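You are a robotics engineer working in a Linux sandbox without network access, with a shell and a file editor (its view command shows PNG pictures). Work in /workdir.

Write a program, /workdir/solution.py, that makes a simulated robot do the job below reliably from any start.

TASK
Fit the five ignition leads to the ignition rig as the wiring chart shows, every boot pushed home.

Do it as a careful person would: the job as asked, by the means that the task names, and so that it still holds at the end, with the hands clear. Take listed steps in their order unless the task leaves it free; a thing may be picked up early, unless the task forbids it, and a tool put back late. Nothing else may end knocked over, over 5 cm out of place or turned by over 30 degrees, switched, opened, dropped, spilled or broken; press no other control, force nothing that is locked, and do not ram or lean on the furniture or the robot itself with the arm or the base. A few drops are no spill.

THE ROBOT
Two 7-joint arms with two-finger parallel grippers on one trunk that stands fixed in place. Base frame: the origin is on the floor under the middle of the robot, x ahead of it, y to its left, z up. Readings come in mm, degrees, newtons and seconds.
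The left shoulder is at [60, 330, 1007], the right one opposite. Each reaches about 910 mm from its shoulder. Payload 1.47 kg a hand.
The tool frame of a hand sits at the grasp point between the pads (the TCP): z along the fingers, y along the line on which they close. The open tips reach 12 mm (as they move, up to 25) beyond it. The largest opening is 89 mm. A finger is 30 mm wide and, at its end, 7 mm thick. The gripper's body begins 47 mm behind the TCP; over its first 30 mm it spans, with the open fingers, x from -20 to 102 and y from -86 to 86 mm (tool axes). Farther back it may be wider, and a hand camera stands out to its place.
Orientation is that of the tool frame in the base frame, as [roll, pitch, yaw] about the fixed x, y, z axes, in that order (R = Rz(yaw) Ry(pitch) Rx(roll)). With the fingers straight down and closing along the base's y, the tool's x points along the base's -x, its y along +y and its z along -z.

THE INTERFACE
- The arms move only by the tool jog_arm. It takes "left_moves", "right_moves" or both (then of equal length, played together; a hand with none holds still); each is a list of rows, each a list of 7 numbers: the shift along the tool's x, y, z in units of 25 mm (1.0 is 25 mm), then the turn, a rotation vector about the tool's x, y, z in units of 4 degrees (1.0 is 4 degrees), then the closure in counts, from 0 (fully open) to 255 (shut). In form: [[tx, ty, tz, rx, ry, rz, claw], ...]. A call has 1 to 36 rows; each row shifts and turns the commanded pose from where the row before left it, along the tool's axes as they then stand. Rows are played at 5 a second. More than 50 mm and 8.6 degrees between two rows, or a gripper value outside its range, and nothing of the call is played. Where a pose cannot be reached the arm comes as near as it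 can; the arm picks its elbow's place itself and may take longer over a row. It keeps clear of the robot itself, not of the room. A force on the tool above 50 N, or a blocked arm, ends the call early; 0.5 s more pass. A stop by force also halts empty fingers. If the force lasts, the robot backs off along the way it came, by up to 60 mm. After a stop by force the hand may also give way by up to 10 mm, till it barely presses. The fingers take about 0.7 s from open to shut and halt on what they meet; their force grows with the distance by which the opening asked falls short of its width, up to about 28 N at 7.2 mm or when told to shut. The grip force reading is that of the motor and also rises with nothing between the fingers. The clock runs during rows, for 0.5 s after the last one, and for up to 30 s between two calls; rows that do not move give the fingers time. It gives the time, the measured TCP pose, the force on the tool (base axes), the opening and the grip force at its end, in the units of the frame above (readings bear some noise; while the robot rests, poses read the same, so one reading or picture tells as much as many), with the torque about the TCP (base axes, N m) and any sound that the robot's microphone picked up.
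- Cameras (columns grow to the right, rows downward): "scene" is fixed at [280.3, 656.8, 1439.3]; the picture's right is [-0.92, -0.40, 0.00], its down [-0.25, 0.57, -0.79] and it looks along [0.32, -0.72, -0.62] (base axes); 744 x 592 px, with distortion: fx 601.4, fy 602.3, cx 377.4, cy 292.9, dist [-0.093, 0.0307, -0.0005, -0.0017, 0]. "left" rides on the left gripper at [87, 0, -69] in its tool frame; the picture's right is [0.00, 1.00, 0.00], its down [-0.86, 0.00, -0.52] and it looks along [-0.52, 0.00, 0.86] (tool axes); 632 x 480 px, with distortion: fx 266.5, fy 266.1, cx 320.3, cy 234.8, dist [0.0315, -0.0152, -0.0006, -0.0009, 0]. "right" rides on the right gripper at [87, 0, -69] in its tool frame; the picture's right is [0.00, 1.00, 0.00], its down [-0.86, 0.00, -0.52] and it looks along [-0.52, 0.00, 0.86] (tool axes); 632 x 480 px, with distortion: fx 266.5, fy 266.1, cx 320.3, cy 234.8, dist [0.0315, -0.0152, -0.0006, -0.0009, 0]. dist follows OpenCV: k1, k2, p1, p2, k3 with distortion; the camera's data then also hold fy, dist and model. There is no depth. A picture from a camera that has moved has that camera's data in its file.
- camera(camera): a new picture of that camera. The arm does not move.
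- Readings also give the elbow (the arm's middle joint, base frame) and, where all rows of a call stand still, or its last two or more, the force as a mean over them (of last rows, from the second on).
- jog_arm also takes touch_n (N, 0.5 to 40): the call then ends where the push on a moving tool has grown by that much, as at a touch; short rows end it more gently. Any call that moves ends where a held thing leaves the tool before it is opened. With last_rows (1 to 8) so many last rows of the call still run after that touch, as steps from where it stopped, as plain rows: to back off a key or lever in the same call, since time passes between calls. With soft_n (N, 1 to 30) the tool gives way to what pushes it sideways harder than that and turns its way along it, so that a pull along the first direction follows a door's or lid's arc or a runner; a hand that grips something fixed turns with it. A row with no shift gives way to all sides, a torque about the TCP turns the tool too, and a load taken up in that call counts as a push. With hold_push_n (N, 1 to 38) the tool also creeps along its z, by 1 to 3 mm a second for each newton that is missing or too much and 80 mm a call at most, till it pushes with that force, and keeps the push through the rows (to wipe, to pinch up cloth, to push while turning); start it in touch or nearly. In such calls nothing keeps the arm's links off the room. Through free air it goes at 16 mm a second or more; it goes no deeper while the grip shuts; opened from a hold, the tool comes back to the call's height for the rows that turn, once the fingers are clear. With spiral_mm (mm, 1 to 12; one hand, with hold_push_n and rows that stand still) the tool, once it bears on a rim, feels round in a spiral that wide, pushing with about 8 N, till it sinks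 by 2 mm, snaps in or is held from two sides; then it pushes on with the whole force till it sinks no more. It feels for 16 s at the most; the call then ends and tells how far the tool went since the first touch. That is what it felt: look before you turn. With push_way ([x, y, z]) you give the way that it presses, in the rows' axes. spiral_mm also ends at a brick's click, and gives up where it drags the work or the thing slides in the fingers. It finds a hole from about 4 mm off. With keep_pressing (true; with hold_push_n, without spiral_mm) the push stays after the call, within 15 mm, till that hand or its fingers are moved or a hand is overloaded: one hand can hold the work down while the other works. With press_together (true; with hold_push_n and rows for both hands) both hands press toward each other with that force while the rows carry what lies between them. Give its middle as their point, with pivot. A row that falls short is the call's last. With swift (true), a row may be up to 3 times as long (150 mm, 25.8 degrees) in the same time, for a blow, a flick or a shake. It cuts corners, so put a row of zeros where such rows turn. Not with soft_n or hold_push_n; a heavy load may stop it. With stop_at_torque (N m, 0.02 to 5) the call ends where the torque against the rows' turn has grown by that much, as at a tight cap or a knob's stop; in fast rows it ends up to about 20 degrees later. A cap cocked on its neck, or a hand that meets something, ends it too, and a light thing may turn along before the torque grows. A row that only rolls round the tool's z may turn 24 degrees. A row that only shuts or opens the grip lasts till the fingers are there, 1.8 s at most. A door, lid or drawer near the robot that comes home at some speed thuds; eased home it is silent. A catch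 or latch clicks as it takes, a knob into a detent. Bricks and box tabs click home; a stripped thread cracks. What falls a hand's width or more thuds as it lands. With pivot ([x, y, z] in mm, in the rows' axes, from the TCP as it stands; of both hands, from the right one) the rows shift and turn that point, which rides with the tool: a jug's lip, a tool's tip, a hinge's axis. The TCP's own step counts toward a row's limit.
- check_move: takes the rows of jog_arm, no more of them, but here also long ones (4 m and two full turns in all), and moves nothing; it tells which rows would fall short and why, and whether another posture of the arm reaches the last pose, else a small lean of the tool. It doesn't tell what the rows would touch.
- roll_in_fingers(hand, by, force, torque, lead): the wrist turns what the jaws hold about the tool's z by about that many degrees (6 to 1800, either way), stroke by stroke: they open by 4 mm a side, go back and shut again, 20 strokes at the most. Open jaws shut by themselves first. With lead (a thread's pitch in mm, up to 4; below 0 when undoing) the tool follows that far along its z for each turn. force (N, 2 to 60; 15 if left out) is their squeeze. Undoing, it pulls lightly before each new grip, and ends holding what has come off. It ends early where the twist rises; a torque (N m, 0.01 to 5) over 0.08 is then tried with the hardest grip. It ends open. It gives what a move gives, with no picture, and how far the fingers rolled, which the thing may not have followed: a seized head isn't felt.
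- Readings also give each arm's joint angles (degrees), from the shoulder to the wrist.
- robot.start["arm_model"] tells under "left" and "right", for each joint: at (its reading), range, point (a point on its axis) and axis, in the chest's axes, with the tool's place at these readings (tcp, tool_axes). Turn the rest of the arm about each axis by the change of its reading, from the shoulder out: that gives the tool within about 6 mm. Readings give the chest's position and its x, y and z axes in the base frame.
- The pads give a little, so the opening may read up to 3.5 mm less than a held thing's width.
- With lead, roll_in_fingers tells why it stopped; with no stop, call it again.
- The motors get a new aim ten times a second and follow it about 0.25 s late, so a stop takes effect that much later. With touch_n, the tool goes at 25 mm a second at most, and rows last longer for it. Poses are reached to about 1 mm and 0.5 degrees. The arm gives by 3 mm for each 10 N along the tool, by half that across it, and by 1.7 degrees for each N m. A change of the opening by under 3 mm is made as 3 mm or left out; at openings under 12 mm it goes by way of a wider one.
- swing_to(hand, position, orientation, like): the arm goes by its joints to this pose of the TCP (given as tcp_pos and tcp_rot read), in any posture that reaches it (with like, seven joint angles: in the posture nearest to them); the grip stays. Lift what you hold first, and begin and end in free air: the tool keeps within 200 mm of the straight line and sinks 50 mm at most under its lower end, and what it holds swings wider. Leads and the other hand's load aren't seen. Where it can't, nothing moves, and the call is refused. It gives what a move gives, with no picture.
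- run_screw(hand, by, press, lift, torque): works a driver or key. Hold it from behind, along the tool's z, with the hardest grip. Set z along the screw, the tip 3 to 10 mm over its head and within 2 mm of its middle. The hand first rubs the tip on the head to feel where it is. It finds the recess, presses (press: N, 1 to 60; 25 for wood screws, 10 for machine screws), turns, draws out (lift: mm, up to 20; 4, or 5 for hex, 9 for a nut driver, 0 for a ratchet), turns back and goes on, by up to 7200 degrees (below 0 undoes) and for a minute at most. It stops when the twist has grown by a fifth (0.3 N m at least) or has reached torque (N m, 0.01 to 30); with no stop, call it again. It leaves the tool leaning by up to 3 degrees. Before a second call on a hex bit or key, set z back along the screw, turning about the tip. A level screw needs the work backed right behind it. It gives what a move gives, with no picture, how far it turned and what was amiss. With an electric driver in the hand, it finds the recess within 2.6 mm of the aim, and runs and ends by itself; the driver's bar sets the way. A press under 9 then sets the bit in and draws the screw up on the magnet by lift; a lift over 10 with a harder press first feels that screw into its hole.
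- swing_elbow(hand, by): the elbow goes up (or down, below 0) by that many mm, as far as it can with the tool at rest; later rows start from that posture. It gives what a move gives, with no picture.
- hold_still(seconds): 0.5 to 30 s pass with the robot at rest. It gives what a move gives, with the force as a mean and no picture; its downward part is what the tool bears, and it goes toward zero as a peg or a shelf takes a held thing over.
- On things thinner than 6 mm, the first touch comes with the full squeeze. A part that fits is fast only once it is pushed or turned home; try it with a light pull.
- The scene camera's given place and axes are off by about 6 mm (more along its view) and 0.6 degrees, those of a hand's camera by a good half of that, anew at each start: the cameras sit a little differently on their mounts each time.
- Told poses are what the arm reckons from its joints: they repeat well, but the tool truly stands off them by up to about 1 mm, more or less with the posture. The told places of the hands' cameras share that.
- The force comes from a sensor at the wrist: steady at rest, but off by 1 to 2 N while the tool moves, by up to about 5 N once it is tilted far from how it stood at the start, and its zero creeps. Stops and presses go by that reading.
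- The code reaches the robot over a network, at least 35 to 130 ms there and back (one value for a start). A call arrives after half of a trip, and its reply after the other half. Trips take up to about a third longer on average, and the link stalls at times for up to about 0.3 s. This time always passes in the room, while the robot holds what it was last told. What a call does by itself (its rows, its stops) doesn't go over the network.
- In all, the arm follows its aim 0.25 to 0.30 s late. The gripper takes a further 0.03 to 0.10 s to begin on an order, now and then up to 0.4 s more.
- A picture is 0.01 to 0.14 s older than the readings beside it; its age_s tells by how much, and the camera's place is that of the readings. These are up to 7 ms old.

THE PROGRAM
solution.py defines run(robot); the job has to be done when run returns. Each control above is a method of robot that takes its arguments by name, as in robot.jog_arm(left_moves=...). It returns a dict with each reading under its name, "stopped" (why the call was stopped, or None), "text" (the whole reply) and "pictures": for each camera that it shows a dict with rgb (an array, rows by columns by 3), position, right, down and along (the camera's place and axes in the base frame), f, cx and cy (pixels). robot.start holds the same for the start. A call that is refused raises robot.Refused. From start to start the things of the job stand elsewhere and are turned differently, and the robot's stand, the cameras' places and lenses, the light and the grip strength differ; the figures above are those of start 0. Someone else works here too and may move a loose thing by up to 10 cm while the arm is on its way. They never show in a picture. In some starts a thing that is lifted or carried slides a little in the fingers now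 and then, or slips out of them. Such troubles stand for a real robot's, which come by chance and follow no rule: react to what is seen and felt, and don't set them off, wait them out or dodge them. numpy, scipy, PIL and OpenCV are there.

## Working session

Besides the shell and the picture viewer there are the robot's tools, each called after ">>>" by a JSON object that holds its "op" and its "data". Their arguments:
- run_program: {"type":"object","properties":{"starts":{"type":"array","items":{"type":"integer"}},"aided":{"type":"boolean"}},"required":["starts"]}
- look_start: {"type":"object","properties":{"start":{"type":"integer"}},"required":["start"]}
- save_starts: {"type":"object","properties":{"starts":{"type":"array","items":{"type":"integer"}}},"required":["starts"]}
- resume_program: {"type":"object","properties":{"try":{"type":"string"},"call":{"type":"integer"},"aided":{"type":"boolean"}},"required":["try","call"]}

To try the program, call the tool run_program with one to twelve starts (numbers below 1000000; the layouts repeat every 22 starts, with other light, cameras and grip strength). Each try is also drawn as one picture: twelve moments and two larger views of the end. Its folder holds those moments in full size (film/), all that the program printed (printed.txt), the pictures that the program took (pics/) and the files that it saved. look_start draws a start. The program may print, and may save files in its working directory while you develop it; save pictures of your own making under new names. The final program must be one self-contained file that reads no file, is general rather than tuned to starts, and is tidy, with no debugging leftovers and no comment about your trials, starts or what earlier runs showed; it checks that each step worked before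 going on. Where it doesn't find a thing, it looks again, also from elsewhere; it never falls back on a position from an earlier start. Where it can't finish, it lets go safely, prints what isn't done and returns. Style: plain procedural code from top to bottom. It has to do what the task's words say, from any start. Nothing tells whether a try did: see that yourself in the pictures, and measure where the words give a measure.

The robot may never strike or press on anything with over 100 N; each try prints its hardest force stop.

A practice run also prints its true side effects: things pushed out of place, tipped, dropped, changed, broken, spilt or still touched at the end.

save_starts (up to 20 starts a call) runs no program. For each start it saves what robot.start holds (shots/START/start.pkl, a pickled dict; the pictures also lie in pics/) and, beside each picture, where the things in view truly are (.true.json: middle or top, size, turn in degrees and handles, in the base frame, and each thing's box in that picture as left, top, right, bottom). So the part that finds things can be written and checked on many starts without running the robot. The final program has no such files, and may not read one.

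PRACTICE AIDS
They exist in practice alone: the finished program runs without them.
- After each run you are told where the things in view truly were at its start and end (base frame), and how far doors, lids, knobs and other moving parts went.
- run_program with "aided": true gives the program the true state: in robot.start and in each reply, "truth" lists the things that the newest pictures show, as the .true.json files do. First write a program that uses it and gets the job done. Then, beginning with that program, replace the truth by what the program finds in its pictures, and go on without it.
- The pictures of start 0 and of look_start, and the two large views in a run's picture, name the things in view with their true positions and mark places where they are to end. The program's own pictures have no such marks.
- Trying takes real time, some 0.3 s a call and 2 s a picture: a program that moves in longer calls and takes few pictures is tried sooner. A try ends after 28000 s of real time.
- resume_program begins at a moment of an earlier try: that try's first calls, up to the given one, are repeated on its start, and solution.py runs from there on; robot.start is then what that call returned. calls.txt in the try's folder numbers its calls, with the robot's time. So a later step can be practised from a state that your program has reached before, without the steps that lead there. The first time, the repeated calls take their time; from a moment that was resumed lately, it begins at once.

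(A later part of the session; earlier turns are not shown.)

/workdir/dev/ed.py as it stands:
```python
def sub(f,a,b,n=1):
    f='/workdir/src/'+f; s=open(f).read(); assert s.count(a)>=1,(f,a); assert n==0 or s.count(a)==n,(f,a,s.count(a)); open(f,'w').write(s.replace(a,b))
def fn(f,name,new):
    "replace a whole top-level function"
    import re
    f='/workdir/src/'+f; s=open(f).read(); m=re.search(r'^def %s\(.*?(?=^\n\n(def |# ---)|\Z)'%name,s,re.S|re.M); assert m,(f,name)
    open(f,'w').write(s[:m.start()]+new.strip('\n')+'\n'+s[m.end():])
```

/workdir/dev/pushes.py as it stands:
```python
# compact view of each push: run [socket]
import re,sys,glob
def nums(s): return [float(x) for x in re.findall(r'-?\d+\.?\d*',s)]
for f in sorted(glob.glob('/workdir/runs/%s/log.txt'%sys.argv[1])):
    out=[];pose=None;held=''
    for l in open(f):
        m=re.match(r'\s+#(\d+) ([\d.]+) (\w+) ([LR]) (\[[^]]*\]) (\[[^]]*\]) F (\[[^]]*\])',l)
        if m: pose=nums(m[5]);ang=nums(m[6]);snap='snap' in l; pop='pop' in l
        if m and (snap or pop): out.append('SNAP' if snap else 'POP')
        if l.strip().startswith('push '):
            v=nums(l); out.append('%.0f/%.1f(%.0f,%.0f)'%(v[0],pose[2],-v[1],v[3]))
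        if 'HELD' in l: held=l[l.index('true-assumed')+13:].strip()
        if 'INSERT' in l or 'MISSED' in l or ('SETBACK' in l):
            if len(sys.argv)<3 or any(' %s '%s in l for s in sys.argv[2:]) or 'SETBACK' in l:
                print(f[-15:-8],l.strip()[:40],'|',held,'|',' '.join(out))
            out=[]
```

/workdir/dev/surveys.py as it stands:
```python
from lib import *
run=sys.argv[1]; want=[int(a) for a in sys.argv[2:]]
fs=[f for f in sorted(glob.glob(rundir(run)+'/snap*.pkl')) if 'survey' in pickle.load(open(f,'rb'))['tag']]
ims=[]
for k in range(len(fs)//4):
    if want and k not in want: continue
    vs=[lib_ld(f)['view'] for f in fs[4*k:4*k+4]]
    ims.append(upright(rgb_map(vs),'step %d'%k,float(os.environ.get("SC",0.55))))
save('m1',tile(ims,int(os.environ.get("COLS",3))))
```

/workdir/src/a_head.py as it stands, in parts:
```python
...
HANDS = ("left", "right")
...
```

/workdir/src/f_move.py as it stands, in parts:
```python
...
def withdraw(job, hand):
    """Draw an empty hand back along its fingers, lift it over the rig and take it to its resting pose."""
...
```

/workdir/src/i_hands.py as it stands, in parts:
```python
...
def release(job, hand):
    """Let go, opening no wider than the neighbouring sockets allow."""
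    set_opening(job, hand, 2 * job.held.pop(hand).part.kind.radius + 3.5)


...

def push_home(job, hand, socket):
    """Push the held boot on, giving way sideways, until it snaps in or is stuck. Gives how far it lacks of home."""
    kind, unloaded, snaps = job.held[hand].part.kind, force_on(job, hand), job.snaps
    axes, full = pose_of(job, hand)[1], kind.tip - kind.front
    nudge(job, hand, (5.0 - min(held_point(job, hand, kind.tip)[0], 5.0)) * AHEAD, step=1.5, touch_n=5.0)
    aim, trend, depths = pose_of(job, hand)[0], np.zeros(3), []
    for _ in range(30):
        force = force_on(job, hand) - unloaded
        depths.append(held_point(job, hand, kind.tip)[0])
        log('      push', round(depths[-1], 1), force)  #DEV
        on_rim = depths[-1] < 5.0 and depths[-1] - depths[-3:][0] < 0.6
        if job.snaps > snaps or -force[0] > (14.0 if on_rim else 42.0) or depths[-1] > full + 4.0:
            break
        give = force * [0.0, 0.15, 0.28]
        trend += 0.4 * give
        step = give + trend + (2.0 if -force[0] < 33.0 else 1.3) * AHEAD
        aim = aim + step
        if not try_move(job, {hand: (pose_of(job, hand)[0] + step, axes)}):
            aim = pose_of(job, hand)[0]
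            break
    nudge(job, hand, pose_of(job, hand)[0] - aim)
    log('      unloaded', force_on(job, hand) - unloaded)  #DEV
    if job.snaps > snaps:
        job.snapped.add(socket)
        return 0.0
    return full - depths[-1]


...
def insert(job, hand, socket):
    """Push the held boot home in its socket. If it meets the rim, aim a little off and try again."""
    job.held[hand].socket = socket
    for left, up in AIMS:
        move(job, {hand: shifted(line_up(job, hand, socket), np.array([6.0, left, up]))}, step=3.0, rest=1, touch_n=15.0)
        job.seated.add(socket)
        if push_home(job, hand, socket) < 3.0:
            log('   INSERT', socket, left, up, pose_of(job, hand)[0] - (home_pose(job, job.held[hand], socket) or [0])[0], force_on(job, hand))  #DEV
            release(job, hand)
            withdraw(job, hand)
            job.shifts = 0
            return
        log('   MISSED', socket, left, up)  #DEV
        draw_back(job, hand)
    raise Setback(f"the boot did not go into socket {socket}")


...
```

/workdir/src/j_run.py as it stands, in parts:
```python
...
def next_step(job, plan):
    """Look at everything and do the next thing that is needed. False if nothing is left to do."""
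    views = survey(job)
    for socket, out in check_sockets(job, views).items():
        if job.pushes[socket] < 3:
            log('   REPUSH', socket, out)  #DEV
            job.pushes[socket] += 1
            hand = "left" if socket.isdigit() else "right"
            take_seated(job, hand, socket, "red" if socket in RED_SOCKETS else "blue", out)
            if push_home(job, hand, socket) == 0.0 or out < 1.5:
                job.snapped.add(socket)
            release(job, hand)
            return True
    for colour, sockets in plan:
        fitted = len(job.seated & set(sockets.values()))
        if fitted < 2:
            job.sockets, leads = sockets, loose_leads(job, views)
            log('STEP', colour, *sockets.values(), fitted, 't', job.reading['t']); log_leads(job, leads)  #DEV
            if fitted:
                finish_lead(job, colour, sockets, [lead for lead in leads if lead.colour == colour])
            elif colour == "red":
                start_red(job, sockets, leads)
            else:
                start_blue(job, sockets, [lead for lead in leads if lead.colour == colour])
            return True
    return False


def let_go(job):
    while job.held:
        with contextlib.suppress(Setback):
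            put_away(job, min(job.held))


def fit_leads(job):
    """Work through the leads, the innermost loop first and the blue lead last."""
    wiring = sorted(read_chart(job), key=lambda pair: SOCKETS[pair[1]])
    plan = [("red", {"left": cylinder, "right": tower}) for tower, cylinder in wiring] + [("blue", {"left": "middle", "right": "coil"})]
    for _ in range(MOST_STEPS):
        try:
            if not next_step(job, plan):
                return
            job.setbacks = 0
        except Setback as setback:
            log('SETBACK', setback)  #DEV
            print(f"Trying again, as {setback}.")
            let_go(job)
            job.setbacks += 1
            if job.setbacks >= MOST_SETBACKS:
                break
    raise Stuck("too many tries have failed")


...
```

```bash
cd /workdir/dev && python - <<'E'
from ed import *
sub('j_run.py','''            if push_home(job, hand, socket) == 0.0 or out < 1.5:
                job.snapped.add(socket)
            release(job, hand)
''','''            push_home(job, hand, socket)
            release(job, hand)
            if out < 1.5:
                job.snapped.add(socket)
''')
sub('i_hands.py',"            job.shifts = 0\n","            job.shifts = job.pushes[socket] = 0\n")
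sub('j_run.py',"except Setback as setback:","except (Setback, job.robot.Refused) as setback:")
sub('j_run.py','''        let_go(job)
        for hand in HANDS:
            withdraw(job, hand)
''','''        with contextlib.suppress(robot.Refused):
            let_go(job)
            for hand in HANDS:
                withdraw(job, hand)
''')
E
cd .. && ./build.sh dev
```

```text
1455 solution.py
```

>>> {"op": "run_program", "data": {"starts": [78,83], "aided": true}}

```text
start 78: the program ran to its end; ended at 1013 s after 580 calls; force stops 0; side effects: none; picture: runs/017_start78/film.png
truly, at the start (base frame, mm): plug lead middle [448.0, 185.0, 746.0]; long boot middle [435.0, 459.0, 748.0], turned 0.0 degrees; short boot middle [493.0, -73.0, 754.0], turned 19.0 degrees; plug lead middle [449.0, 97.0, 744.0]; long boot middle [470.0, 370.0, 748.0], turned -4.0 degrees; short boot middle [425.0, -166.0, 747.0], turned -3.0 degrees; plug lead middle [501.0, 51.0, 744.0]; long boot middle [522.0, 324.0, 748.0], turned -5.0 degrees; short boot middle [476.0, -212.0, 747.0], turned -5.0 degrees; plug lead middle [625.0, 52.0, 744.0]; long boot middle [603.0, 325.0, 748.0], turned 4.0 degrees; short boot middle [641.0, -211.0, 747.0], turned 4.0 degrees; coil lead middle [581.0, -36.0, 744.0]; short boot middle [593.0, 132.0, 747.0], turned -5.0 degrees; short boot middle [565.0, -203.0, 747.0], turned -5.0 degrees
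truly, at the end (base frame, mm): plug lead middle [533.0, 205.0, 778.0]; long boot middle [656.0, 360.0, 798.0], turned -91.0 degrees; short boot middle [660.0, 95.0, 798.0], turned -91.0 degrees; plug lead middle [524.0, 163.0, 779.0]; long boot middle [657.0, 240.0, 798.0], turned -90.0 degrees; short boot middle [660.0, 65.0, 798.0], turned 87.0 degrees; plug lead middle [543.0, 147.0, 779.0]; long boot middle [656.0, 300.0, 798.0], turned -87.0 degrees; short boot middle [660.0, -25.0, 798.0], turned 90.0 degrees; plug lead middle [524.0, 98.0, 767.0]; long boot middle [657.0, 180.0, 798.0], turned -88.0 degrees; short boot middle [660.0, 4.0, 798.0], turned 95.0 degrees; coil lead middle [571.0, -36.0, 791.0]; short boot middle [660.0, 35.0, 798.0], turned -88.0 degrees; short boot middle [660.0, -105.0, 798.0], turned 91.0 degrees; box of valve collets middle [580.0, -470.0, 756.0], turned -90.0 degrees
Trying again, as socket B is out of reach with this grip.
Trying again, as a finger came down on something.
Trying again, as an arm fell short of its goal.
All five leads are fitted.

start 83: the program ran to its end; ended at 2670 s after 1294 calls; force stops 0; side effects: none; picture: runs/017_start83/film.png
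truly, at the start (base frame, mm): plug lead middle [438.0, 24.0, 744.0]; long boot middle [428.0, 298.0, 748.0], turned 1.0 degrees; short boot middle [441.0, -240.0, 747.0], turned 1.0 degrees; plug lead middle [541.0, -61.0, 744.0]; long boot middle [578.0, 210.0, 755.0], turned -6.0 degrees; short boot middle [526.0, -324.0, 747.0], turned -1.0 degrees; plug lead middle [638.0, 89.0, 771.0]; long boot middle [636.0, 356.0, 748.0], turned 174.0 degrees; short boot middle [714.0, -153.0, 814.0], turned 25.0 degrees; plug lead middle [579.0, 86.0, 744.0]; long boot middle [571.0, 359.0, 748.0], turned -2.0 degrees; short boot middle [565.0, -177.0, 747.0], turned -9.0 degrees; coil lead middle [603.0, -137.0, 744.0]; short boot middle [597.0, 31.0, 748.0], turned 3.0 degrees; short boot middle [612.0, -306.0, 747.0], turned 4.0 degrees
truly, at the end (base frame, mm): plug lead middle [522.0, 2.0, 774.0]; short boot middle [660.0, -95.0, 798.0], turned 90.0 degrees; plug lead middle [519.0, 42.0, 770.0]; short boot middle [659.0, -35.0, 798.0], turned 94.0 degrees; plug lead middle [539.0, 36.0, 775.0]; short boot middle [660.0, -125.0, 797.0], turned -95.0 degrees; plug lead middle [529.0, 138.0, 744.0]; long boot middle [471.0, 406.0, 748.0], turned 16.0 degrees; short boot middle [564.0, -123.0, 747.0], turned 7.0 degrees; coil lead middle [550.0, -356.0, 744.0]; short boot middle [578.0, -190.0, 747.0], turned -10.0 degrees; short boot middle [519.0, -522.0, 747.0], turned -10.0 degrees; box of valve collets middle [580.0, -570.0, 756.0], turned -90.0 degrees; box of hose clips middle [480.0, -600.0, 760.0], turned -90.0 degrees
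Trying again, as a boot is no longer where it was seen.
Trying again, as a finger came down on something.
Trying again, as a finger came down on something.
Trying again, as a finger came down on something.
Trying again, as a finger came down on something.
Trying again, as the lead does not lie free.
Trying again, as the lead does not lie free.
Trying again, as the lead does not lie free.
Trying again, as the lead does not lie free.
Trying again, as the lead does not lie free.
Trying again, as the lead does not lie free.
Giving up: too many tries have failed.
Not done: no boot is surely home in 1, A, middle, coil.
```

```bash
cd /workdir && grep -E "^STEP|SETBACK|SHIFT|INSERT|MISSED|TAUT|UNPLUG|REFUSED|INHAND|REPUSH|FETCH|HELD" runs/017_start78/log.txt | cut -c1-170; python dev/pushes.py 017_start78 | cut -c1-400
```

```text
STEP red 4 C 0 t 68.4
   TAUT 462.5 470.8 True
   INHAND [1.  0.  0.3] 0.4
   HELD before right assumed [-8.2 -0.  17.3] 0.3199170476428677 true-assumed [-0.9 -0.2 -0.6] yaw 90.0 tilt 90
   INSERT C 0.0 0.0 [0.3 0.1 0. ] [-2.1 -1.4  0.4]
   INHAND [0.9 0.2 0.2] 0.1
   HELD before left assumed [-10.4  -0.   18.9] 0.20979114956654718 true-assumed [-0.  -0.3  0.2] yaw -90.0 tilt 90
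   INSERT 4 0.0 0.0 [ 0.3  0.4 -0.6] [ 1.2 -0.8 -3. ]
STEP red 3 B 0 t 181.9
   TAUT 461.3 470.6 True
   INHAND [-0.1 -0.4 -2.7] 0.2
   HELD before right assumed [-9.8 -0.  16.6] -2.738166639999967 true-assumed [-0.3  0.6 -0.7] yaw 97.0 tilt 93
SETBACK socket B is out of reach with this grip
STEP red 3 B 0 t 288.4
   TAUT 463.9 471.6 True
   INHAND [ 0.1 -0.2  0.5] 0.1
   HELD before right assumed [-9.2 -0.  17.4] 0.48428250398827616 true-assumed [-0.7  0.  -0.5] yaw 89.0 tilt 90
   INSERT B 0.0 0.0 [-0.2  0.  -0.5] [-2.5  0.2 -1.5]
   INHAND [1.9 0.4 0.1] 0.6
   HELD before left assumed [-9.4 -0.  18.4] 0.0506995479293984 true-assumed [ 0.5  0.1 -1. ] yaw -90.0 tilt 90
   INSERT 3 0.0 0.0 [ 0.1  0.3 -0.5] [-0.2 -0.3 -3.6]
STEP red 2 D 0 t 396.5
   SHIFT 4.4 right blue 8.0 [ -96.  -210.   -51.2] -> [ -40.  -450.   -59.2] -75 -13
STEP red 2 D 0 t 451.5
SETBACK a finger came down on something
STEP red 2 D 0 t 489.4
   SHIFT 3.4 left red 9.0 [-154.   276.   -50.2] -> [-220.   290.   -59.2] 91 5
STEP red 2 D 0 t 541.2
   TAUT 463.1 470.8 True
   INHAND [-0.  -0.   0.4] 0.0
   HELD before right assumed [-9.7 -0.  17.8] 0.4420454314673647 true-assumed [-0.5 -0.3  0.1] yaw 89.0 tilt 90
   INSERT D 0.0 0.0 [ 0.7  0.2 -0.2] [-5.  -1.8 -0.2]
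   INHAND [ 0.5 -0.5  3.1] 0.7
   HELD before left assumed [-10.7  -0.   18.3] 3.0980407029250236 true-assumed [ 1.1 -0.6 -1.1] yaw -98.0 tilt 87
   INHAND [ 0.6 -0.3  3. ] 0.4
   HELD before left assumed [-10.7  -0.   18.5] 2.98903762887582 true-assumed [ 0.9 -0.1 -0.9] yaw -91.0 tilt 90
   INSERT 2 0.0 0.0 [-0.3  0.1 -1.2] [-5.3 -0.7 -1.5]
STEP red 1 A 0 t 648.1
   SHIFT 1.0 right red 8.0 [-156.  -164.   -51.2] -> [-190.  -170.   -59.2] -93 -7
STEP red 1 A 0 t 698.3
   TAUT 459.7 470.7 True
   INHAND [ 1.1 -0.   0.7] 0.6
   HELD before right assumed [-12.7  -0.   18.5] 0.7066372521422155 true-assumed [-0.6  0.2 -0.4] yaw -90.0 tilt 89
   INSERT A 0.0 0.0 [ 0.1  0.4 -1.1] [ 0.9  2.3 -2.5]
SETBACK an arm fell short of its goal
STEP red 1 A 1 t 808.7
   TAUT 405.2 456.9 True
   INHAND [1.9 0.4 1.1] 0.6
   HELD before left assumed [-9.2 -0.  18.3] 1.107073875264069 true-assumed [-0.6 -0.6 -0.2] yaw -90.0 tilt 90
   INSERT 1 0.0 0.0 [-1.5  0.4 -0.7] [-3.8  0.5 -0.9]
STEP blue middle coil 0 t 880.7
   INHAND [ 0.3  0.3 -0.4] 0.1
   HELD before right assumed [ 9.9  0.  18. ] -0.39607341078479874 true-assumed [-0.  -0.5 -0.8] yaw -90.0 tilt 90
   INSERT middle 0.0 0.0 [ 0.6 -0.2 -0.8] [-5.2 -1.9 -0.3]
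STEP blue middle coil 1 t 949.2
   INHAND [-0.1 -0.6  4. ] 0.9
   HELD before right assumed [-9.6 -0.  17.9] 3.9855340614460935 true-assumed [ 0.3 -0.5 -0.8] yaw 73.0 tilt 86
   INHAND [-0.5 -0.7  4. ] 0.8
   HELD before right assumed [-10.   -0.   17.7] 3.9657291538203836 true-assumed [ 0.3  0.1 -0.7] yaw 87.0 tilt 89
   INSERT coil 0.0 0.0 [ 1.9  0.2 -1. ] [-2.4 -1.1 -2.6]
start78 INSERT C 0.0 0.0 [0.3 0.1 0. ] [-2.1 -1. | [-0.9 -0.2 -0.6] yaw 90.0 tilt 90 | 3/17.8(0,0) 4/17.7(5,2) 4/17.9(7,2) 6/17.8(6,0) 7/17.8(9,1) 7/17.9(10,0) 8/18.0(14,0) 8/17.7(16,1) 8/17.9(18,0) 9/17.7(20,-0) 9/17.9(24,0) 10/17.8(26,-0) SNAP 13/17.7(20,-3)
start78 INSERT 4 0.0 0.0 [ 0.3  0.4 -0.6] [ 1.2  | [-0.  -0.3  0.2] yaw -90.0 tilt 90 | 4/19.1(1,-2) 6/18.5(3,-0) 7/18.2(6,0) 8/18.8(9,2) 11/18.8(6,1) 13/18.7(6,1) 13/19.0(7,0) 14/19.0(11,1) 14/18.8(13,0) 14/18.8(17,2) 15/18.9(20,1) 16/18.8(23,1) 16/18.9(26,1) SNAP 20/18.8(17,-4)
start78 SETBACK socket B is out of reach with th | [-0.3  0.6 -0.7] yaw 97.0 tilt 93 | 
start78 INSERT B 0.0 0.0 [-0.2  0.  -0.5] [-2.5  | [-0.7  0.  -0.5] yaw 89.0 tilt 90 | 4/17.1(4,0) 6/17.3(4,0) 7/17.0(5,1) 7/17.0(7,0) 8/17.2(10,1) 9/17.3(11,1) 9/17.2(13,0) 9/17.2(16,0) SNAP 13/17.2(12,-1)
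start78 INSERT 3 0.0 0.0 [ 0.1  0.3 -0.5] [-0.2  | [ 0.5  0.1 -1. ] yaw -90.0 tilt 90 | 3/18.3(-0,-0) 4/18.3(2,-1) 6/17.6(2,-1) 8/17.9(4,1) 10/18.2(3,0) 12/18.3(4,0) 13/18.0(4,-0) 14/18.3(6,1) 15/18.1(10,2) 16/18.3(12,2) 18/18.3(10,-0) SNAP 20/18.1(10,-0)
start78 SETBACK a finger came down on something | [ 0.5  0.1 -1. ] yaw -90.0 tilt 90 | 
start78 INSERT D 0.0 0.0 [ 0.7  0.2 -0.2] [-5.   | [-0.5 -0.3  0.1] yaw 89.0 tilt 90 | 3/18.1(3,0) 4/18.1(6,2) 7/17.7(6,1) 7/18.1(8,0) 8/18.2(10,1) 9/18.0(13,1) 9/17.8(16,1) 9/17.9(16,-1) SNAP 14/18.1(12,-2)
start78 INSERT 2 0.0 0.0 [-0.3  0.1 -1.2] [-5.3  | [ 0.9 -0.1 -0.9] yaw -91.0 tilt 90 | 3/17.7(2,-2) 6/17.6(2,-1) 7/17.3(4,0) 9/17.3(4,0) 11/17.2(4,1) 14/17.6(5,2) 14/17.6(8,2) 15/17.7(10,2) 15/17.7(12,1) 16/17.8(16,2) 16/17.5(17,-0) SNAP 20/17.2(14,-3)
start78 INSERT A 0.0 0.0 [ 0.1  0.4 -1.1] [ 0.9  | [-0.6  0.2 -0.4] yaw -90.0 tilt 89 | 2/17.9(0,0) 3/18.1(2,-0) 3/18.2(5,0) 4/18.2(8,1) 7/17.9(7,1) 7/18.1(8,0) 7/18.1(10,0) 8/17.9(13,0) 8/18.3(17,2) 8/18.1(19,1) 9/18.0(21,0) 9/17.9(21,-1) 9/18.2(24,1) SNAP 13/17.8(16,-3)
start78 SETBACK an arm fell short of its goal | [-0.6  0.2 -0.4] yaw -90.0 tilt 89 | 
start78 INSERT 1 0.0 0.0 [-1.5  0.4 -0.7] [-3.8  | [-0.6 -0.6 -0.2] yaw -90.0 tilt 90 | 4/18.2(1,-2) 6/18.0(4,0) 8/17.9(4,-0) 10/17.9(4,0) 12/17.9(5,1) 13/18.1(7,2) 14/18.1(11,3) 14/18.2(15,3) 14/18.2(16,0) SNAP 18/17.8(12,-2)
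start78 INSERT middle 0.0 0.0 [ 0.6 -0.2 -0.8] [ | [-0.  -0.5 -0.8] yaw -90.0 tilt 90 | 4/17.4(3,1) 5/17.5(5,1) 7/17.5(5,0) 8/17.5(8,1) 8/17.7(8,0) 9/17.5(12,1) 9/17.3(13,0) 12/17.6(11,-1) SNAP 14/17.3(11,-2)
start78 INSERT coil 0.0 0.0 [ 1.9  0.2 -1. ] [-2 | [ 0.3  0.1 -0.7] yaw 87.0 tilt 89 | 5/16.6(2,-1) 5/16.4(6,-0) 6/16.4(8,1) 8/16.7(7,1) 9/16.6(10,1) 9/16.8(12,1) 10/16.8(16,2) 10/16.5(19,2) 11/16.7(20,1) SNAP 15/16.5(14,-2)
```

```bash
cd /workdir && grep -E "^STEP|SETBACK|SHIFT|INSERT|MISSED|TAUT|UNPLUG|REFUSED|REPUSH|FETCH" runs/017_start83/log.txt | cut -c1-150
```

```text
STEP red 4 C 0 t 63.9
   SHIFT 4.8 right blue 8.0 [ -56.  -240.   -51.2] -> [-150.  -460.   -59.2] -101 25
STEP red 4 C 0 t 127.6
   TAUT 462.8 471.1 True
   INSERT C 0.0 0.0 [-0.5 -0.3 -1. ] [-2.5 -0.9  0.5]
   INSERT 4 0.0 0.0 [-0.6 -0.2 -0. ] [-0.1 -1.5 -1.9]
STEP red 3 B 0 t 245.6
   SHIFT 11.3 left red 9.0 [-36.  420.  -50.2] -> [-180.   440.   -59.2] 116 37
STEP red 3 B 0 t 305.8
SETBACK a boot is no longer where it was seen
STEP red 3 B 0 t 333.4
   SHIFT 10.9 left red 9.0 [-180.   440.   -50.2] -> [-210.   460.   -59.2] 118 -13
STEP red 3 B 0 t 388.4
   SHIFT 12.0 left red 9.0 [-218.   458.   -50.2] -> [-210.   450.   -59.2] 116 -20
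STEP red 3 B 0 t 437.5
   SHIFT 12.0 left red 9.0 [-210.   452.   -50.2] -> [-210.   450.   -59.2] 115 -21
STEP red 3 B 0 t 488.3
   SHIFT 12.0 left red 9.0 [-212.   454.   -50.2] -> [-210.   450.   -59.2] 115 -21
STEP red 3 B 0 t 538.8
   SHIFT 12.0 left red 9.0 [-210.   452.   -50.2] -> [-210.   450.   -59.2] 115 -21
STEP red 3 B 0 t 590.5
   SHIFT 12.0 left red 9.0 [-210.   452.   -50.2] -> [-210.   450.   -59.2] 115 -21
STEP red 3 B 0 t 640.5
   SHIFT 12.0 left red 9.0 [-212.   452.   -50.2] -> [-210.   450.   -59.2] 115 -21
STEP red 3 B 0 t 691.8
   SHIFT 12.0 left red 9.0 [-212.   452.   -50.2] -> [-210.   450.   -59.2] 115 -21
STEP red 3 B 0 t 742.7
   SHIFT 12.0 left red 9.0 [-212.   452.   -50.2] -> [-210.   450.   -59.2] 115 -21
STEP red 3 B 0 t 793.3
   SHIFT 12.0 left red 9.0 [-210.   452.   -50.2] -> [-210.   450.   -59.2] 115 -21
STEP red 3 B 0 t 844.3
   SHIFT 12.0 left red 9.0 [-210.   452.   -50.2] -> [-210.   450.   -59.2] 115 -21
STEP red 3 B 0 t 894.8
   SHIFT 12.0 left red 9.0 [-210.   452.   -50.2] -> [-210.   450.   -59.2] 115 -21
STEP red 3 B 0 t 945.6
   SHIFT 12.0 left red 9.0 [-212.   452.   -50.2] -> [-210.   450.   -59.2] 115 -21
STEP red 3 B 0 t 994.6
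   SHIFT 12.0 left red 9.0 [-212.   452.   -50.2] -> [-210.   450.   -59.2] 115 -21
STEP red 3 B 0 t 1044.7
   SHIFT 12.0 left red 9.0 [-212.   452.   -50.2] -> [-210.   450.   -59.2] 115 -21
STEP red 3 B 0 t 1093.4
   SHIFT 12.0 left red 9.0 [-210.   452.   -50.2] -> [-210.   450.   -59.2] 115 -21
STEP red 3 B 0 t 1143.5
   SHIFT 12.0 left red 9.0 [-212.   452.   -50.2] -> [-210.   450.   -59.2] 115 -21
STEP red 3 B 0 t 1194.4
   SHIFT 12.0 left red 9.0 [-210.   452.   -50.2] -> [-210.   450.   -59.2] 115 -21
STEP red 3 B 0 t 1244.6
   SHIFT 12.0 left red 9.0 [-210.   452.   -50.2] -> [-210.   450.   -59.2] 115 -21
STEP red 3 B 0 t 1295.7
   SHIFT 12.0 left red 9.0 [-212.   452.   -50.2] -> [-210.   450.   -59.2] 114 -21
STEP red 3 B 0 t 1347.2
   SHIFT 12.0 left red 9.0 [-210.   450.   -50.2] -> [-210.   440.   -59.2] 115 -20
STEP red 3 B 0 t 1399.9
   SHIFT 12.0 left red 9.0 [-212.   446.   -50.2] -> [-210.   440.   -59.2] 115 -21
STEP red 3 B 0 t 1452.3
   SHIFT 2.9 left red 9.0 [-90.  278.  -50.2] -> [-200.   280.   -59.2] 100 22
STEP red 3 B 0 t 1511.1
   TAUT 461.1 469.7 True
   INSERT B 0.0 0.0 [-1.1 -0.2  0.1] [-0.7  1.1 -0.3]
   INSERT 3 0.0 0.0 [-1.9 -0.3 -0.2] [-2.6  1.3 -1.3]
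STEP red 2 D 0 t 1625.3
   SHIFT 3.1 right red 8.0 [-102.  -110.   -51.2] -> [-160.  -120.   -59.2] -101 1
SETBACK a finger came down on something
STEP red 2 D 0 t 1663.1
   SHIFT 5.2 right red 8.0 [-102.  -110.   -51.2] -> [-180.  -120.   -59.2] -105 9
SETBACK a finger came down on something
STEP red 2 D 0 t 1705.0
   SHIFT 7.8 right red 8.0 [-104.  -114.   -51.2] -> [-150.  -120.   -59.2] -100 -3
SETBACK a finger came down on something
STEP red 2 D 0 t 1746.2
   SHIFT 9.1 right red 8.0 [-102.  -110.   -51.2] -> [-150.  -120.   -59.2] -100 -3
SETBACK a finger came down on something
STEP red 2 D 0 t 1788.0
   SHIFT 12.2 left red 9.0 [-256.   392.   -50.2] -> [-210.   400.   -59.2] 98 -3
STEP red 2 D 0 t 1840.3
   SHIFT 11.5 left red 9.0 [-214.   398.   -50.2] -> [-210.   470.   -59.2] 98 -20
STEP red 2 D 0 t 1893.2
   SHIFT 12.0 left red 9.0 [-220.   470.   -50.2] -> [-210.   460.   -59.2] 103 -18
STEP red 2 D 0 t 1943.5
   SHIFT 12.0 left red 9.0 [-210.   462.   -50.2] -> [-210.   460.   -59.2] 102 -21
STEP red 2 D 0 t 1992.4
   SHIFT 12.0 left red 9.0 [-208.   460.   -50.2] -> [-210.   450.   -59.2] 102 -20
STEP red 2 D 0 t 2043.4
   SHIFT 12.0 left red 9.0 [-208.   450.   -50.2] -> [-210.   440.   -59.2] 101 -20
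STEP red 2 D 0 t 2096.2
   SHIFT 12.0 left red 9.0 [-210.   440.   -50.2] -> [-200.   430.   -59.2] 100 -18
STEP red 2 D 0 t 2147.7
   SHIFT 3.3 right red 8.0 [-40.  -70.  -51.2] -> [-160.  -120.   -59.2] -86 28
STEP red 2 D 0 t 2202.5
   TAUT 460.4 470.4 True
   INSERT D 0.0 0.0 [-0.  -0.5 -0.8] [-2.   0.1 -1.6]
   INSERT 2 0.0 0.0 [-0.8 -0.2 -0.1] [-1.6 -0.9 -2.7]
STEP red 1 A 0 t 2311.9
   SHIFT 9.8 left red 9.0 [-100.   424.   -50.2] -> [-70.  460.  -59.2] 88 -9
STEP red 1 A 0 t 2361.2
SETBACK the lead does not lie free
STEP red 1 A 0 t 2416.3
   SHIFT 4.1 right red 8.0 [-104.   -78.   -51.2] -> [-190.   -80.   -59.2] -109 13
SETBACK the lead does not lie free
STEP red 1 A 0 t 2447.9
   SHIFT 6.3 right red 8.0 [-104.   -78.   -51.2] -> [-200.   -70.   -59.2] -111 17
SETBACK the lead does not lie free
STEP red 1 A 0 t 2482.1
   SHIFT 8.5 right red 8.0 [-104.   -76.   -51.2] -> [-180.   -80.   -59.2] -107 9
SETBACK the lead does not lie free
STEP red 1 A 0 t 2514.3
   SHIFT 10.0 right red 8.0 [-104.   -78.   -51.2] -> [-190.   -80.   -59.2] -109 13
SETBACK the lead does not lie free
STEP red 1 A 0 t 2547.4
   SHIFT 11.6 right red 8.0 [-104.   -78.   -51.2] -> [-190.   -80.   -59.2] -109 13
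SETBACK the lead does not lie free
STEP red 1 A 0 t 2577.8
   SHIFT 12.0 left red 9.0 [-70.  460.  -50.2] -> [-70.  450.  -59.2] 87 -21
STEP red 1 A 0 t 2624.4
   SHIFT 11.7 left red 9.0 [-70.  452.  -50.2] -> [-200.   470.   -59.2] 106 31
```

```bash
cd /workdir && SC=0.68 COLS=2 python dev/surveys.py 017_start83 0 1 2 3 5 25 26 27 && grep -E "^STEP|CHOICE|LEAD|SHIFT|SETB" runs/017_start83/log.txt | sed -n 1,60p | cut -c1-150
```

```text
STEP red 4 C 0 t 63.9
   LEAD red bur 38 ('l', [-100.0, 424.0], 90) ('r', [-104.0, -112.0], -96)
   LEAD red bur 4 ('l', [-88.0, 278.0], 78) ('r', [-142.0, -260.0], -90)
   LEAD red bur 0 ('l', [-242.0, 362.0], 90) ('r', [-228.0, -174.0], -90)
   LEAD red bur 0 ('l', [-34.0, 420.0], 84)
   LEAD blue bur 0 ('l', [-72.0, 94.0], 90) ('r', [-56.0, -240.0], -84)
   CHOICE 4.9 fit [-100.  424.]
   CHOICE 2.6 fit [-88. 278.]
   CHOICE 2.3 fit [-242.  362.]
   CHOICE 1.8 shift 11.3 [-34. 420.] [-180.  440.]
   CHOICE 0.7 shift 4.8 [ -56. -240.] [-150. -460.]
   SHIFT 4.8 right blue 8.0 [ -56.  -240.   -51.2] -> [-150.  -460.   -59.2] -101 25
STEP red 4 C 0 t 127.6
   LEAD red bur 39 ('l', [-100.0, 424.0], 90) ('r', [-102.0, -110.0], -96)
   LEAD red bur 5 ('l', [-88.0, 278.0], 78) ('r', [-142.0, -260.0], -90)
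   LEAD red bur 0 ('l', [-242.0, 362.0], 90) ('r', [-228.0, -174.0], -90)
   LEAD red bur 0 ('l', [-34.0, 420.0], 84)
   LEAD blue bur 0 ('l', [-90.0, -128.0], 78) ('r', [-150.0, -462.0], -102)
   CHOICE 5.7 shift 2.1 [-95.6 -58.3] [-165.9  -65.8]
   CHOICE 2.9 fit [-88. 278.]
   CHOICE 2.3 fit [-242.  362.]
   CHOICE 2.3 shift 11.3 [-34. 420.] [-170.  460.]
STEP red 3 B 0 t 245.6
   LEAD red bur 44 ('l', [-100.0, 424.0], 90) ('r', [-102.0, -108.0], -96)
   LEAD red bur 4 ('l', [-88.0, 278.0], 78) ('r', [-142.0, -260.0], -90)
   LEAD red bur 0 ('l', [-36.0, 420.0], 84)
   LEAD blue bur 0 ('l', [-90.0, -128.0], 78) ('r', [-150.0, -462.0], -102)
   CHOICE 5.1 shift 1.0 [-102. -108.] [-190. -100.]
   CHOICE 2.6 fit [-88. 278.]
   CHOICE 1.8 shift 11.3 [-36. 420.] [-180.  440.]
   SHIFT 11.3 left red 9.0 [-36.  420.  -50.2] -> [-180.   440.   -59.2] 116 37
STEP red 3 B 0 t 305.8
   LEAD red bur 22 ('l', [-100.0, 424.0], 90) ('r', [-102.0, -110.0], -96)
   LEAD red bur 4 ('l', [-88.0, 278.0], 78) ('r', [-142.0, -260.0], -90)
   LEAD red bur 0 ('l', [-180.0, 440.0], 114)
   LEAD blue bur 0 ('l', [-90.0, -126.0], 78) ('r', [-150.0, -462.0], -102)
   CHOICE 5.9 shift 3.1 [-102. -110.] [-190. -120.]
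   CHOICE 2.7 fit [-88. 278.]
   CHOICE 2.8 shift 10.9 [-180.  440.] [-210.  460.]
SETBACK a boot is no longer where it was seen
STEP red 3 B 0 t 333.4
   LEAD red bur 17 ('l', [-100.0, 424.0], 90) ('r', [-102.0, -110.0], -96)
   LEAD red bur 5 ('l', [-88.0, 278.0], 78) ('r', [-142.0, -260.0], -90)
   LEAD red bur 0 ('l', [-180.0, 440.0], 114)
   LEAD blue bur 0 ('l', [-90.0, -126.0], 78) ('r', [-150.0, -462.0], -102)
   CHOICE 5.9 shift 3.1 [-102. -110.] [-200. -100.]
   CHOICE 4.0 shift 3.4 [-88. 278.] [-200.  280.]
   CHOICE 2.7 shift 10.9 [-180.  440.] [-210.  460.]
   SHIFT 10.9 left red 9.0 [-180.   440.   -50.2] -> [-210.   460.   -59.2] 118 -13
STEP red 3 B 0 t 388.4
   LEAD red bur 53 ('l', [-100.0, 424.0], 90) ('r', [-102.0, -110.0], -96)
   LEAD red bur 11 ('l', [-88.0, 278.0], 78) ('r', [-142.0, -260.0], -90)
   LEAD red bur 0 ('l', [-218.0, 458.0], 120)
   LEAD blue bur 0 ('l', [-90.0, -128.0], 78) ('r', [-150.0, -462.0], -102)
   CHOICE 6.4 shift 3.0 [-102. -110.] [-190. -120.]
   CHOICE 6.5 shift 3.4 [-88. 278.] [-200.  280.]
   CHOICE 3.7 shift 12.0 [-218.  458.] [-210.  450.]
   SHIFT 12.0 left red 9.0 [-218.   458.   -50.2] -> [-210.   450.   -59.2] 116 -20
STEP red 3 B 0 t 437.5
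   LEAD red bur 44 ('l', [-100.0, 424.0], 90) ('r', [-102.0, -110.0], -96)
```

View /workdir/v/m1.png

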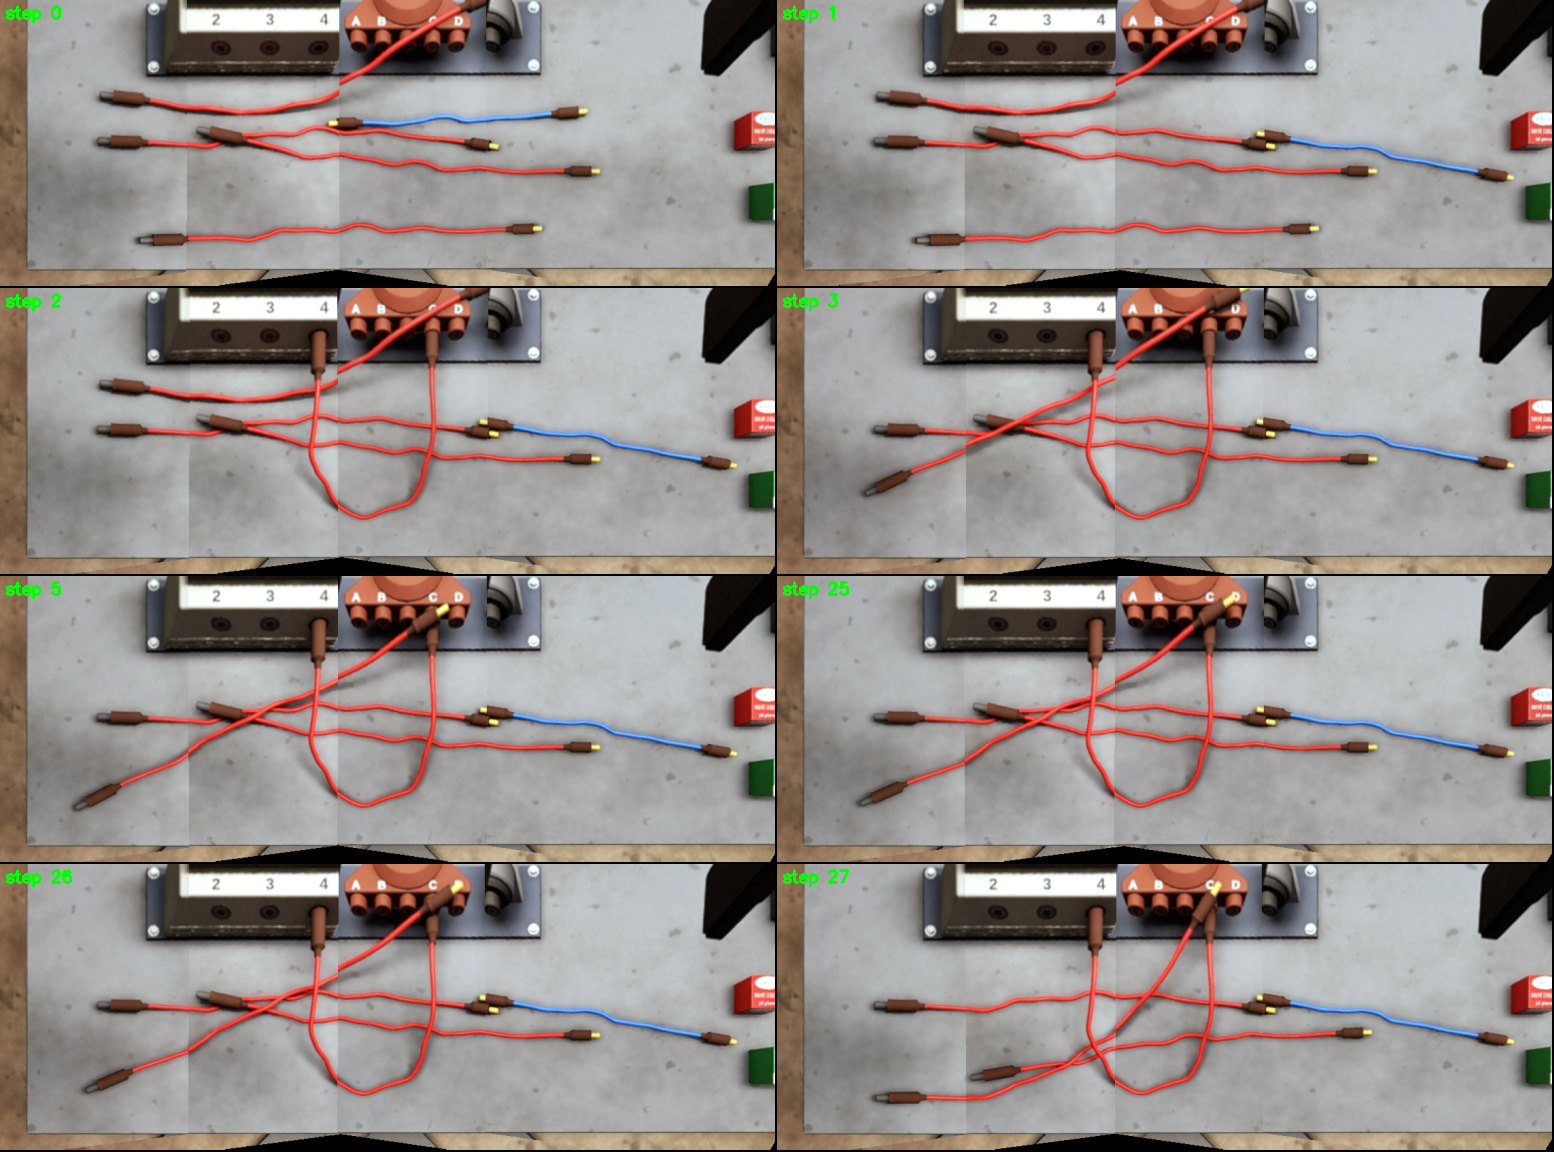

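```bash
cd /workdir && SC=0.68 COLS=2 python dev/surveys.py 017_start83 28 32 39 40 41 42 44 49 && grep -E "^STEP|CHOICE|LEAD|SHIFT|SETB|TRUTH|GRASP" runs/017_start83/log.txt | awk '/t 1625.3/,/t 1705/' | cut -c1-170;  grep -E "^STEP|CHOICE|LEAD|SHIFT|SETB|TRUTH|GRASP" runs/017_start83/log.txt | awk '/t 2147/,/t 2482/' | cut -c1-170
```

```text
STEP red 2 D 0 t 1625.3
   LEAD red bur 5 ('l', [-100.0, 424.0], 90) ('r', [-102.0, -110.0], -96)
   LEAD red bur 0 ('l', [-256.0, 392.0], 84)
   LEAD blue bur 0 ('l', [-90.0, -128.0], 78) ('r', [-150.0, -462.0], -102)
   CHOICE 3.2 shift 3.1 [-102. -110.] [-160. -120.]
   CHOICE 3.7 shift 12.2 [-256.  392.] [-210.  400.]
   SHIFT 3.1 right red 8.0 [-102.  -110.   -51.2] -> [-160.  -120.   -59.2] -101 1
   TRUTH quality 0.57 8.0 est [-103.7 -112.3  -50.9] -95.3 -3.7 err(along,across,z) [-0.3  0.7  0.4] yaw -8.0 tilt 90
   GRASP right 8.0 along -18.0 turn 0.0 lean 0.0 roll 0.0 depth 6.5
SETBACK a finger came down on something
STEP red 2 D 0 t 1663.1
   LEAD red bur 2 ('l', [-100.0, 424.0], 90) ('r', [-102.0, -110.0], -96)
   LEAD red bur 0 ('l', [-256.0, 392.0], 84)
   LEAD blue bur 0 ('l', [-90.0, -126.0], 78) ('r', [-150.0, -460.0], -102)
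   CHOICE 2.7 shift 5.2 [-102. -110.] [-180. -120.]
   CHOICE 4.2 shift 12.2 [-256.  392.] [-210.  400.]
   SHIFT 5.2 right red 8.0 [-102.  -110.   -51.2] -> [-180.  -120.   -59.2] -105 9
   TRUTH quality 0.60 8.0 est [-104.1 -112.4  -50.2] -95.5 -3.7 err(along,across,z) [-0.2  0.4  1. ] yaw -9.0 tilt 90
   GRASP right 8.0 along -18.0 turn 0.0 lean 0.0 roll 0.0 depth 6.5
SETBACK a finger came down on something
STEP red 2 D 0 t 1705.0
STEP red 2 D 0 t 2147.7
   LEAD red bur 5 ('l', [-100.0, 424.0], 90) ('r', [-102.0, -110.0], -96)
   LEAD red bur 0 ('l', [-198.0, 432.0], 90) ('r', [-40.0, -70.0], -48)
   LEAD blue bur 0 ('l', [-90.0, -126.0], 78) ('r', [-150.0, -460.0], -102)
   CHOICE 10.5 shift 8.6 [-100.  424.] [-80. 460.]
   CHOICE 7.5 shift 3.3 [-40. -70.] [-160. -120.]
   SHIFT 3.3 right red 8.0 [-40.  -70.  -51.2] -> [-160.  -120.   -59.2] -86 28
   TRUTH quality 0.79 8.0 est [-40.4 -68.6 -53.7] -48.0 -4.1 err(along,across,z) [ 1.7  1.5 -3.4] yaw -139.0 tilt 89
   GRASP right 8.0 along -1.0 turn 0.0 lean 0.0 roll 21.0 depth 0.4
STEP red 2 D 0 t 2202.5
   LEAD red bur 0 ('l', [-194.0, 418.0], 90) ('r', [-156.0, -118.0], -84)
   LEAD red bur 0 ('l', [-100.0, 424.0], 90) ('r', [-102.0, -110.0], -96)
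   LEAD blue bur 0 ('l', [-90.0, -126.0], 78) ('r', [-150.0, -462.0], -96)
   CHOICE 1.8 fit [-194.  418.]
   CHOICE 8.1 shift 8.0 [-100.  424.] [-60. 460.]
   TRUTH quality 0.82 9.0 est [-193.6  417.6  -51. ] 91.7 -0.8 err(along,across,z) [ 0.4 -0.4 -0.8] yaw 2.0 tilt 90
   GRASP left 9.0 along -11.0 turn 0.0 lean 0.0 roll 0.0 depth 6.5
   TRUTH quality 0.78 8.0 est [-157.  -118.3  -51.9] -83.4 -2.2 err(along,across,z) [ 0.6  0.4 -0.7] yaw -174.0 tilt 90
   GRASP right 8.0 along -10.0 turn 0.0 lean 0.0 roll 0.0 depth 6.5
STEP red 1 A 0 t 2311.9
   LEAD red bur 0 ('l', [-100.0, 424.0], 90) ('r', [-104.0, -110.0], -96)
   LEAD blue bur 0 ('l', [-90.0, -126.0], 78) ('r', [-150.0, -460.0], -102)
   CHOICE 2.4 shift 9.8 [-100.  424.] [-70. 460.]
   SHIFT 9.8 left red 9.0 [-100.   424.   -50.2] -> [-70.  460.  -59.2] 88 -9
   TRUTH quality 0.77 9.0 est [-99.  423.9 -50.4] 88.2 -0.6 err(along,across,z) [ 0.5 -0.9 -0.1] yaw -1.0 tilt 90
   GRASP left 9.0 along -11.0 turn 0.0 lean 0.0 roll 0.0 depth 6.5
STEP red 1 A 0 t 2361.2
   LEAD red bur 0 ('l', [-68.0, 460.0], 84) ('r', [-104.0, -80.0], -96)
   LEAD blue bur 0 ('l', [-90.0, -126.0], 78) ('r', [-150.0, -460.0], -102)
   CHOICE 0.8 fit [-68. 460.]
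   TRUTH quality 0.76 9.0 est [-69.9 459.2 -50.4] 86.8 -0.6 err(along,across,z) [ 0.6 -0.2 -0.2] yaw -3.0 tilt 90
   GRASP left 9.0 along -11.0 turn 0.0 lean 0.0 roll 0.0 depth 6.5
   TRUTH quality 0.61 8.0 est [-103.8  -79.1  -52.4] -90.3 -4.7 err(along,across,z) [ 0.6  0.8 -1.2] yaw -3.0 tilt 90
SETBACK the lead does not lie free
STEP red 1 A 0 t 2416.3
   LEAD red bur 0 ('l', [-70.0, 460.0], 84) ('r', [-104.0, -78.0], -96)
   LEAD blue bur 0 ('l', [-90.0, -126.0], 78) ('r', [-150.0, -460.0], -102)
   CHOICE 2.0 shift 4.1 [-104.  -78.] [-190.  -80.]
   SHIFT 4.1 right red 8.0 [-104.   -78.   -51.2] -> [-190.   -80.   -59.2] -109 13
   TRUTH quality 0.61 8.0 est [-103.7  -78.7  -51.7] -90.4 -3.2 err(along,across,z) [ 1.1  0.9 -0.4] yaw -3.0 tilt 90
SETBACK the lead does not lie free
STEP red 1 A 0 t 2447.9
   LEAD red bur 0 ('l', [-70.0, 460.0], 84) ('r', [-104.0, -78.0], -96)
   LEAD blue bur 0 ('l', [-90.0, -126.0], 78) ('r', [-150.0, -462.0], -102)
   CHOICE 2.8 shift 6.3 [-104.  -78.] [-200.  -70.]
   SHIFT 6.3 right red 8.0 [-104.   -78.   -51.2] -> [-200.   -70.   -59.2] -111 17
   TRUTH quality 0.60 8.0 est [-103.7  -79.   -52.2] -91.0 -4.1 err(along,across,z) [ 1.5  0.9 -1. ] yaw -3.0 tilt 90
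SETBACK the lead does not lie free
STEP red 1 A 0 t 2482.1
```

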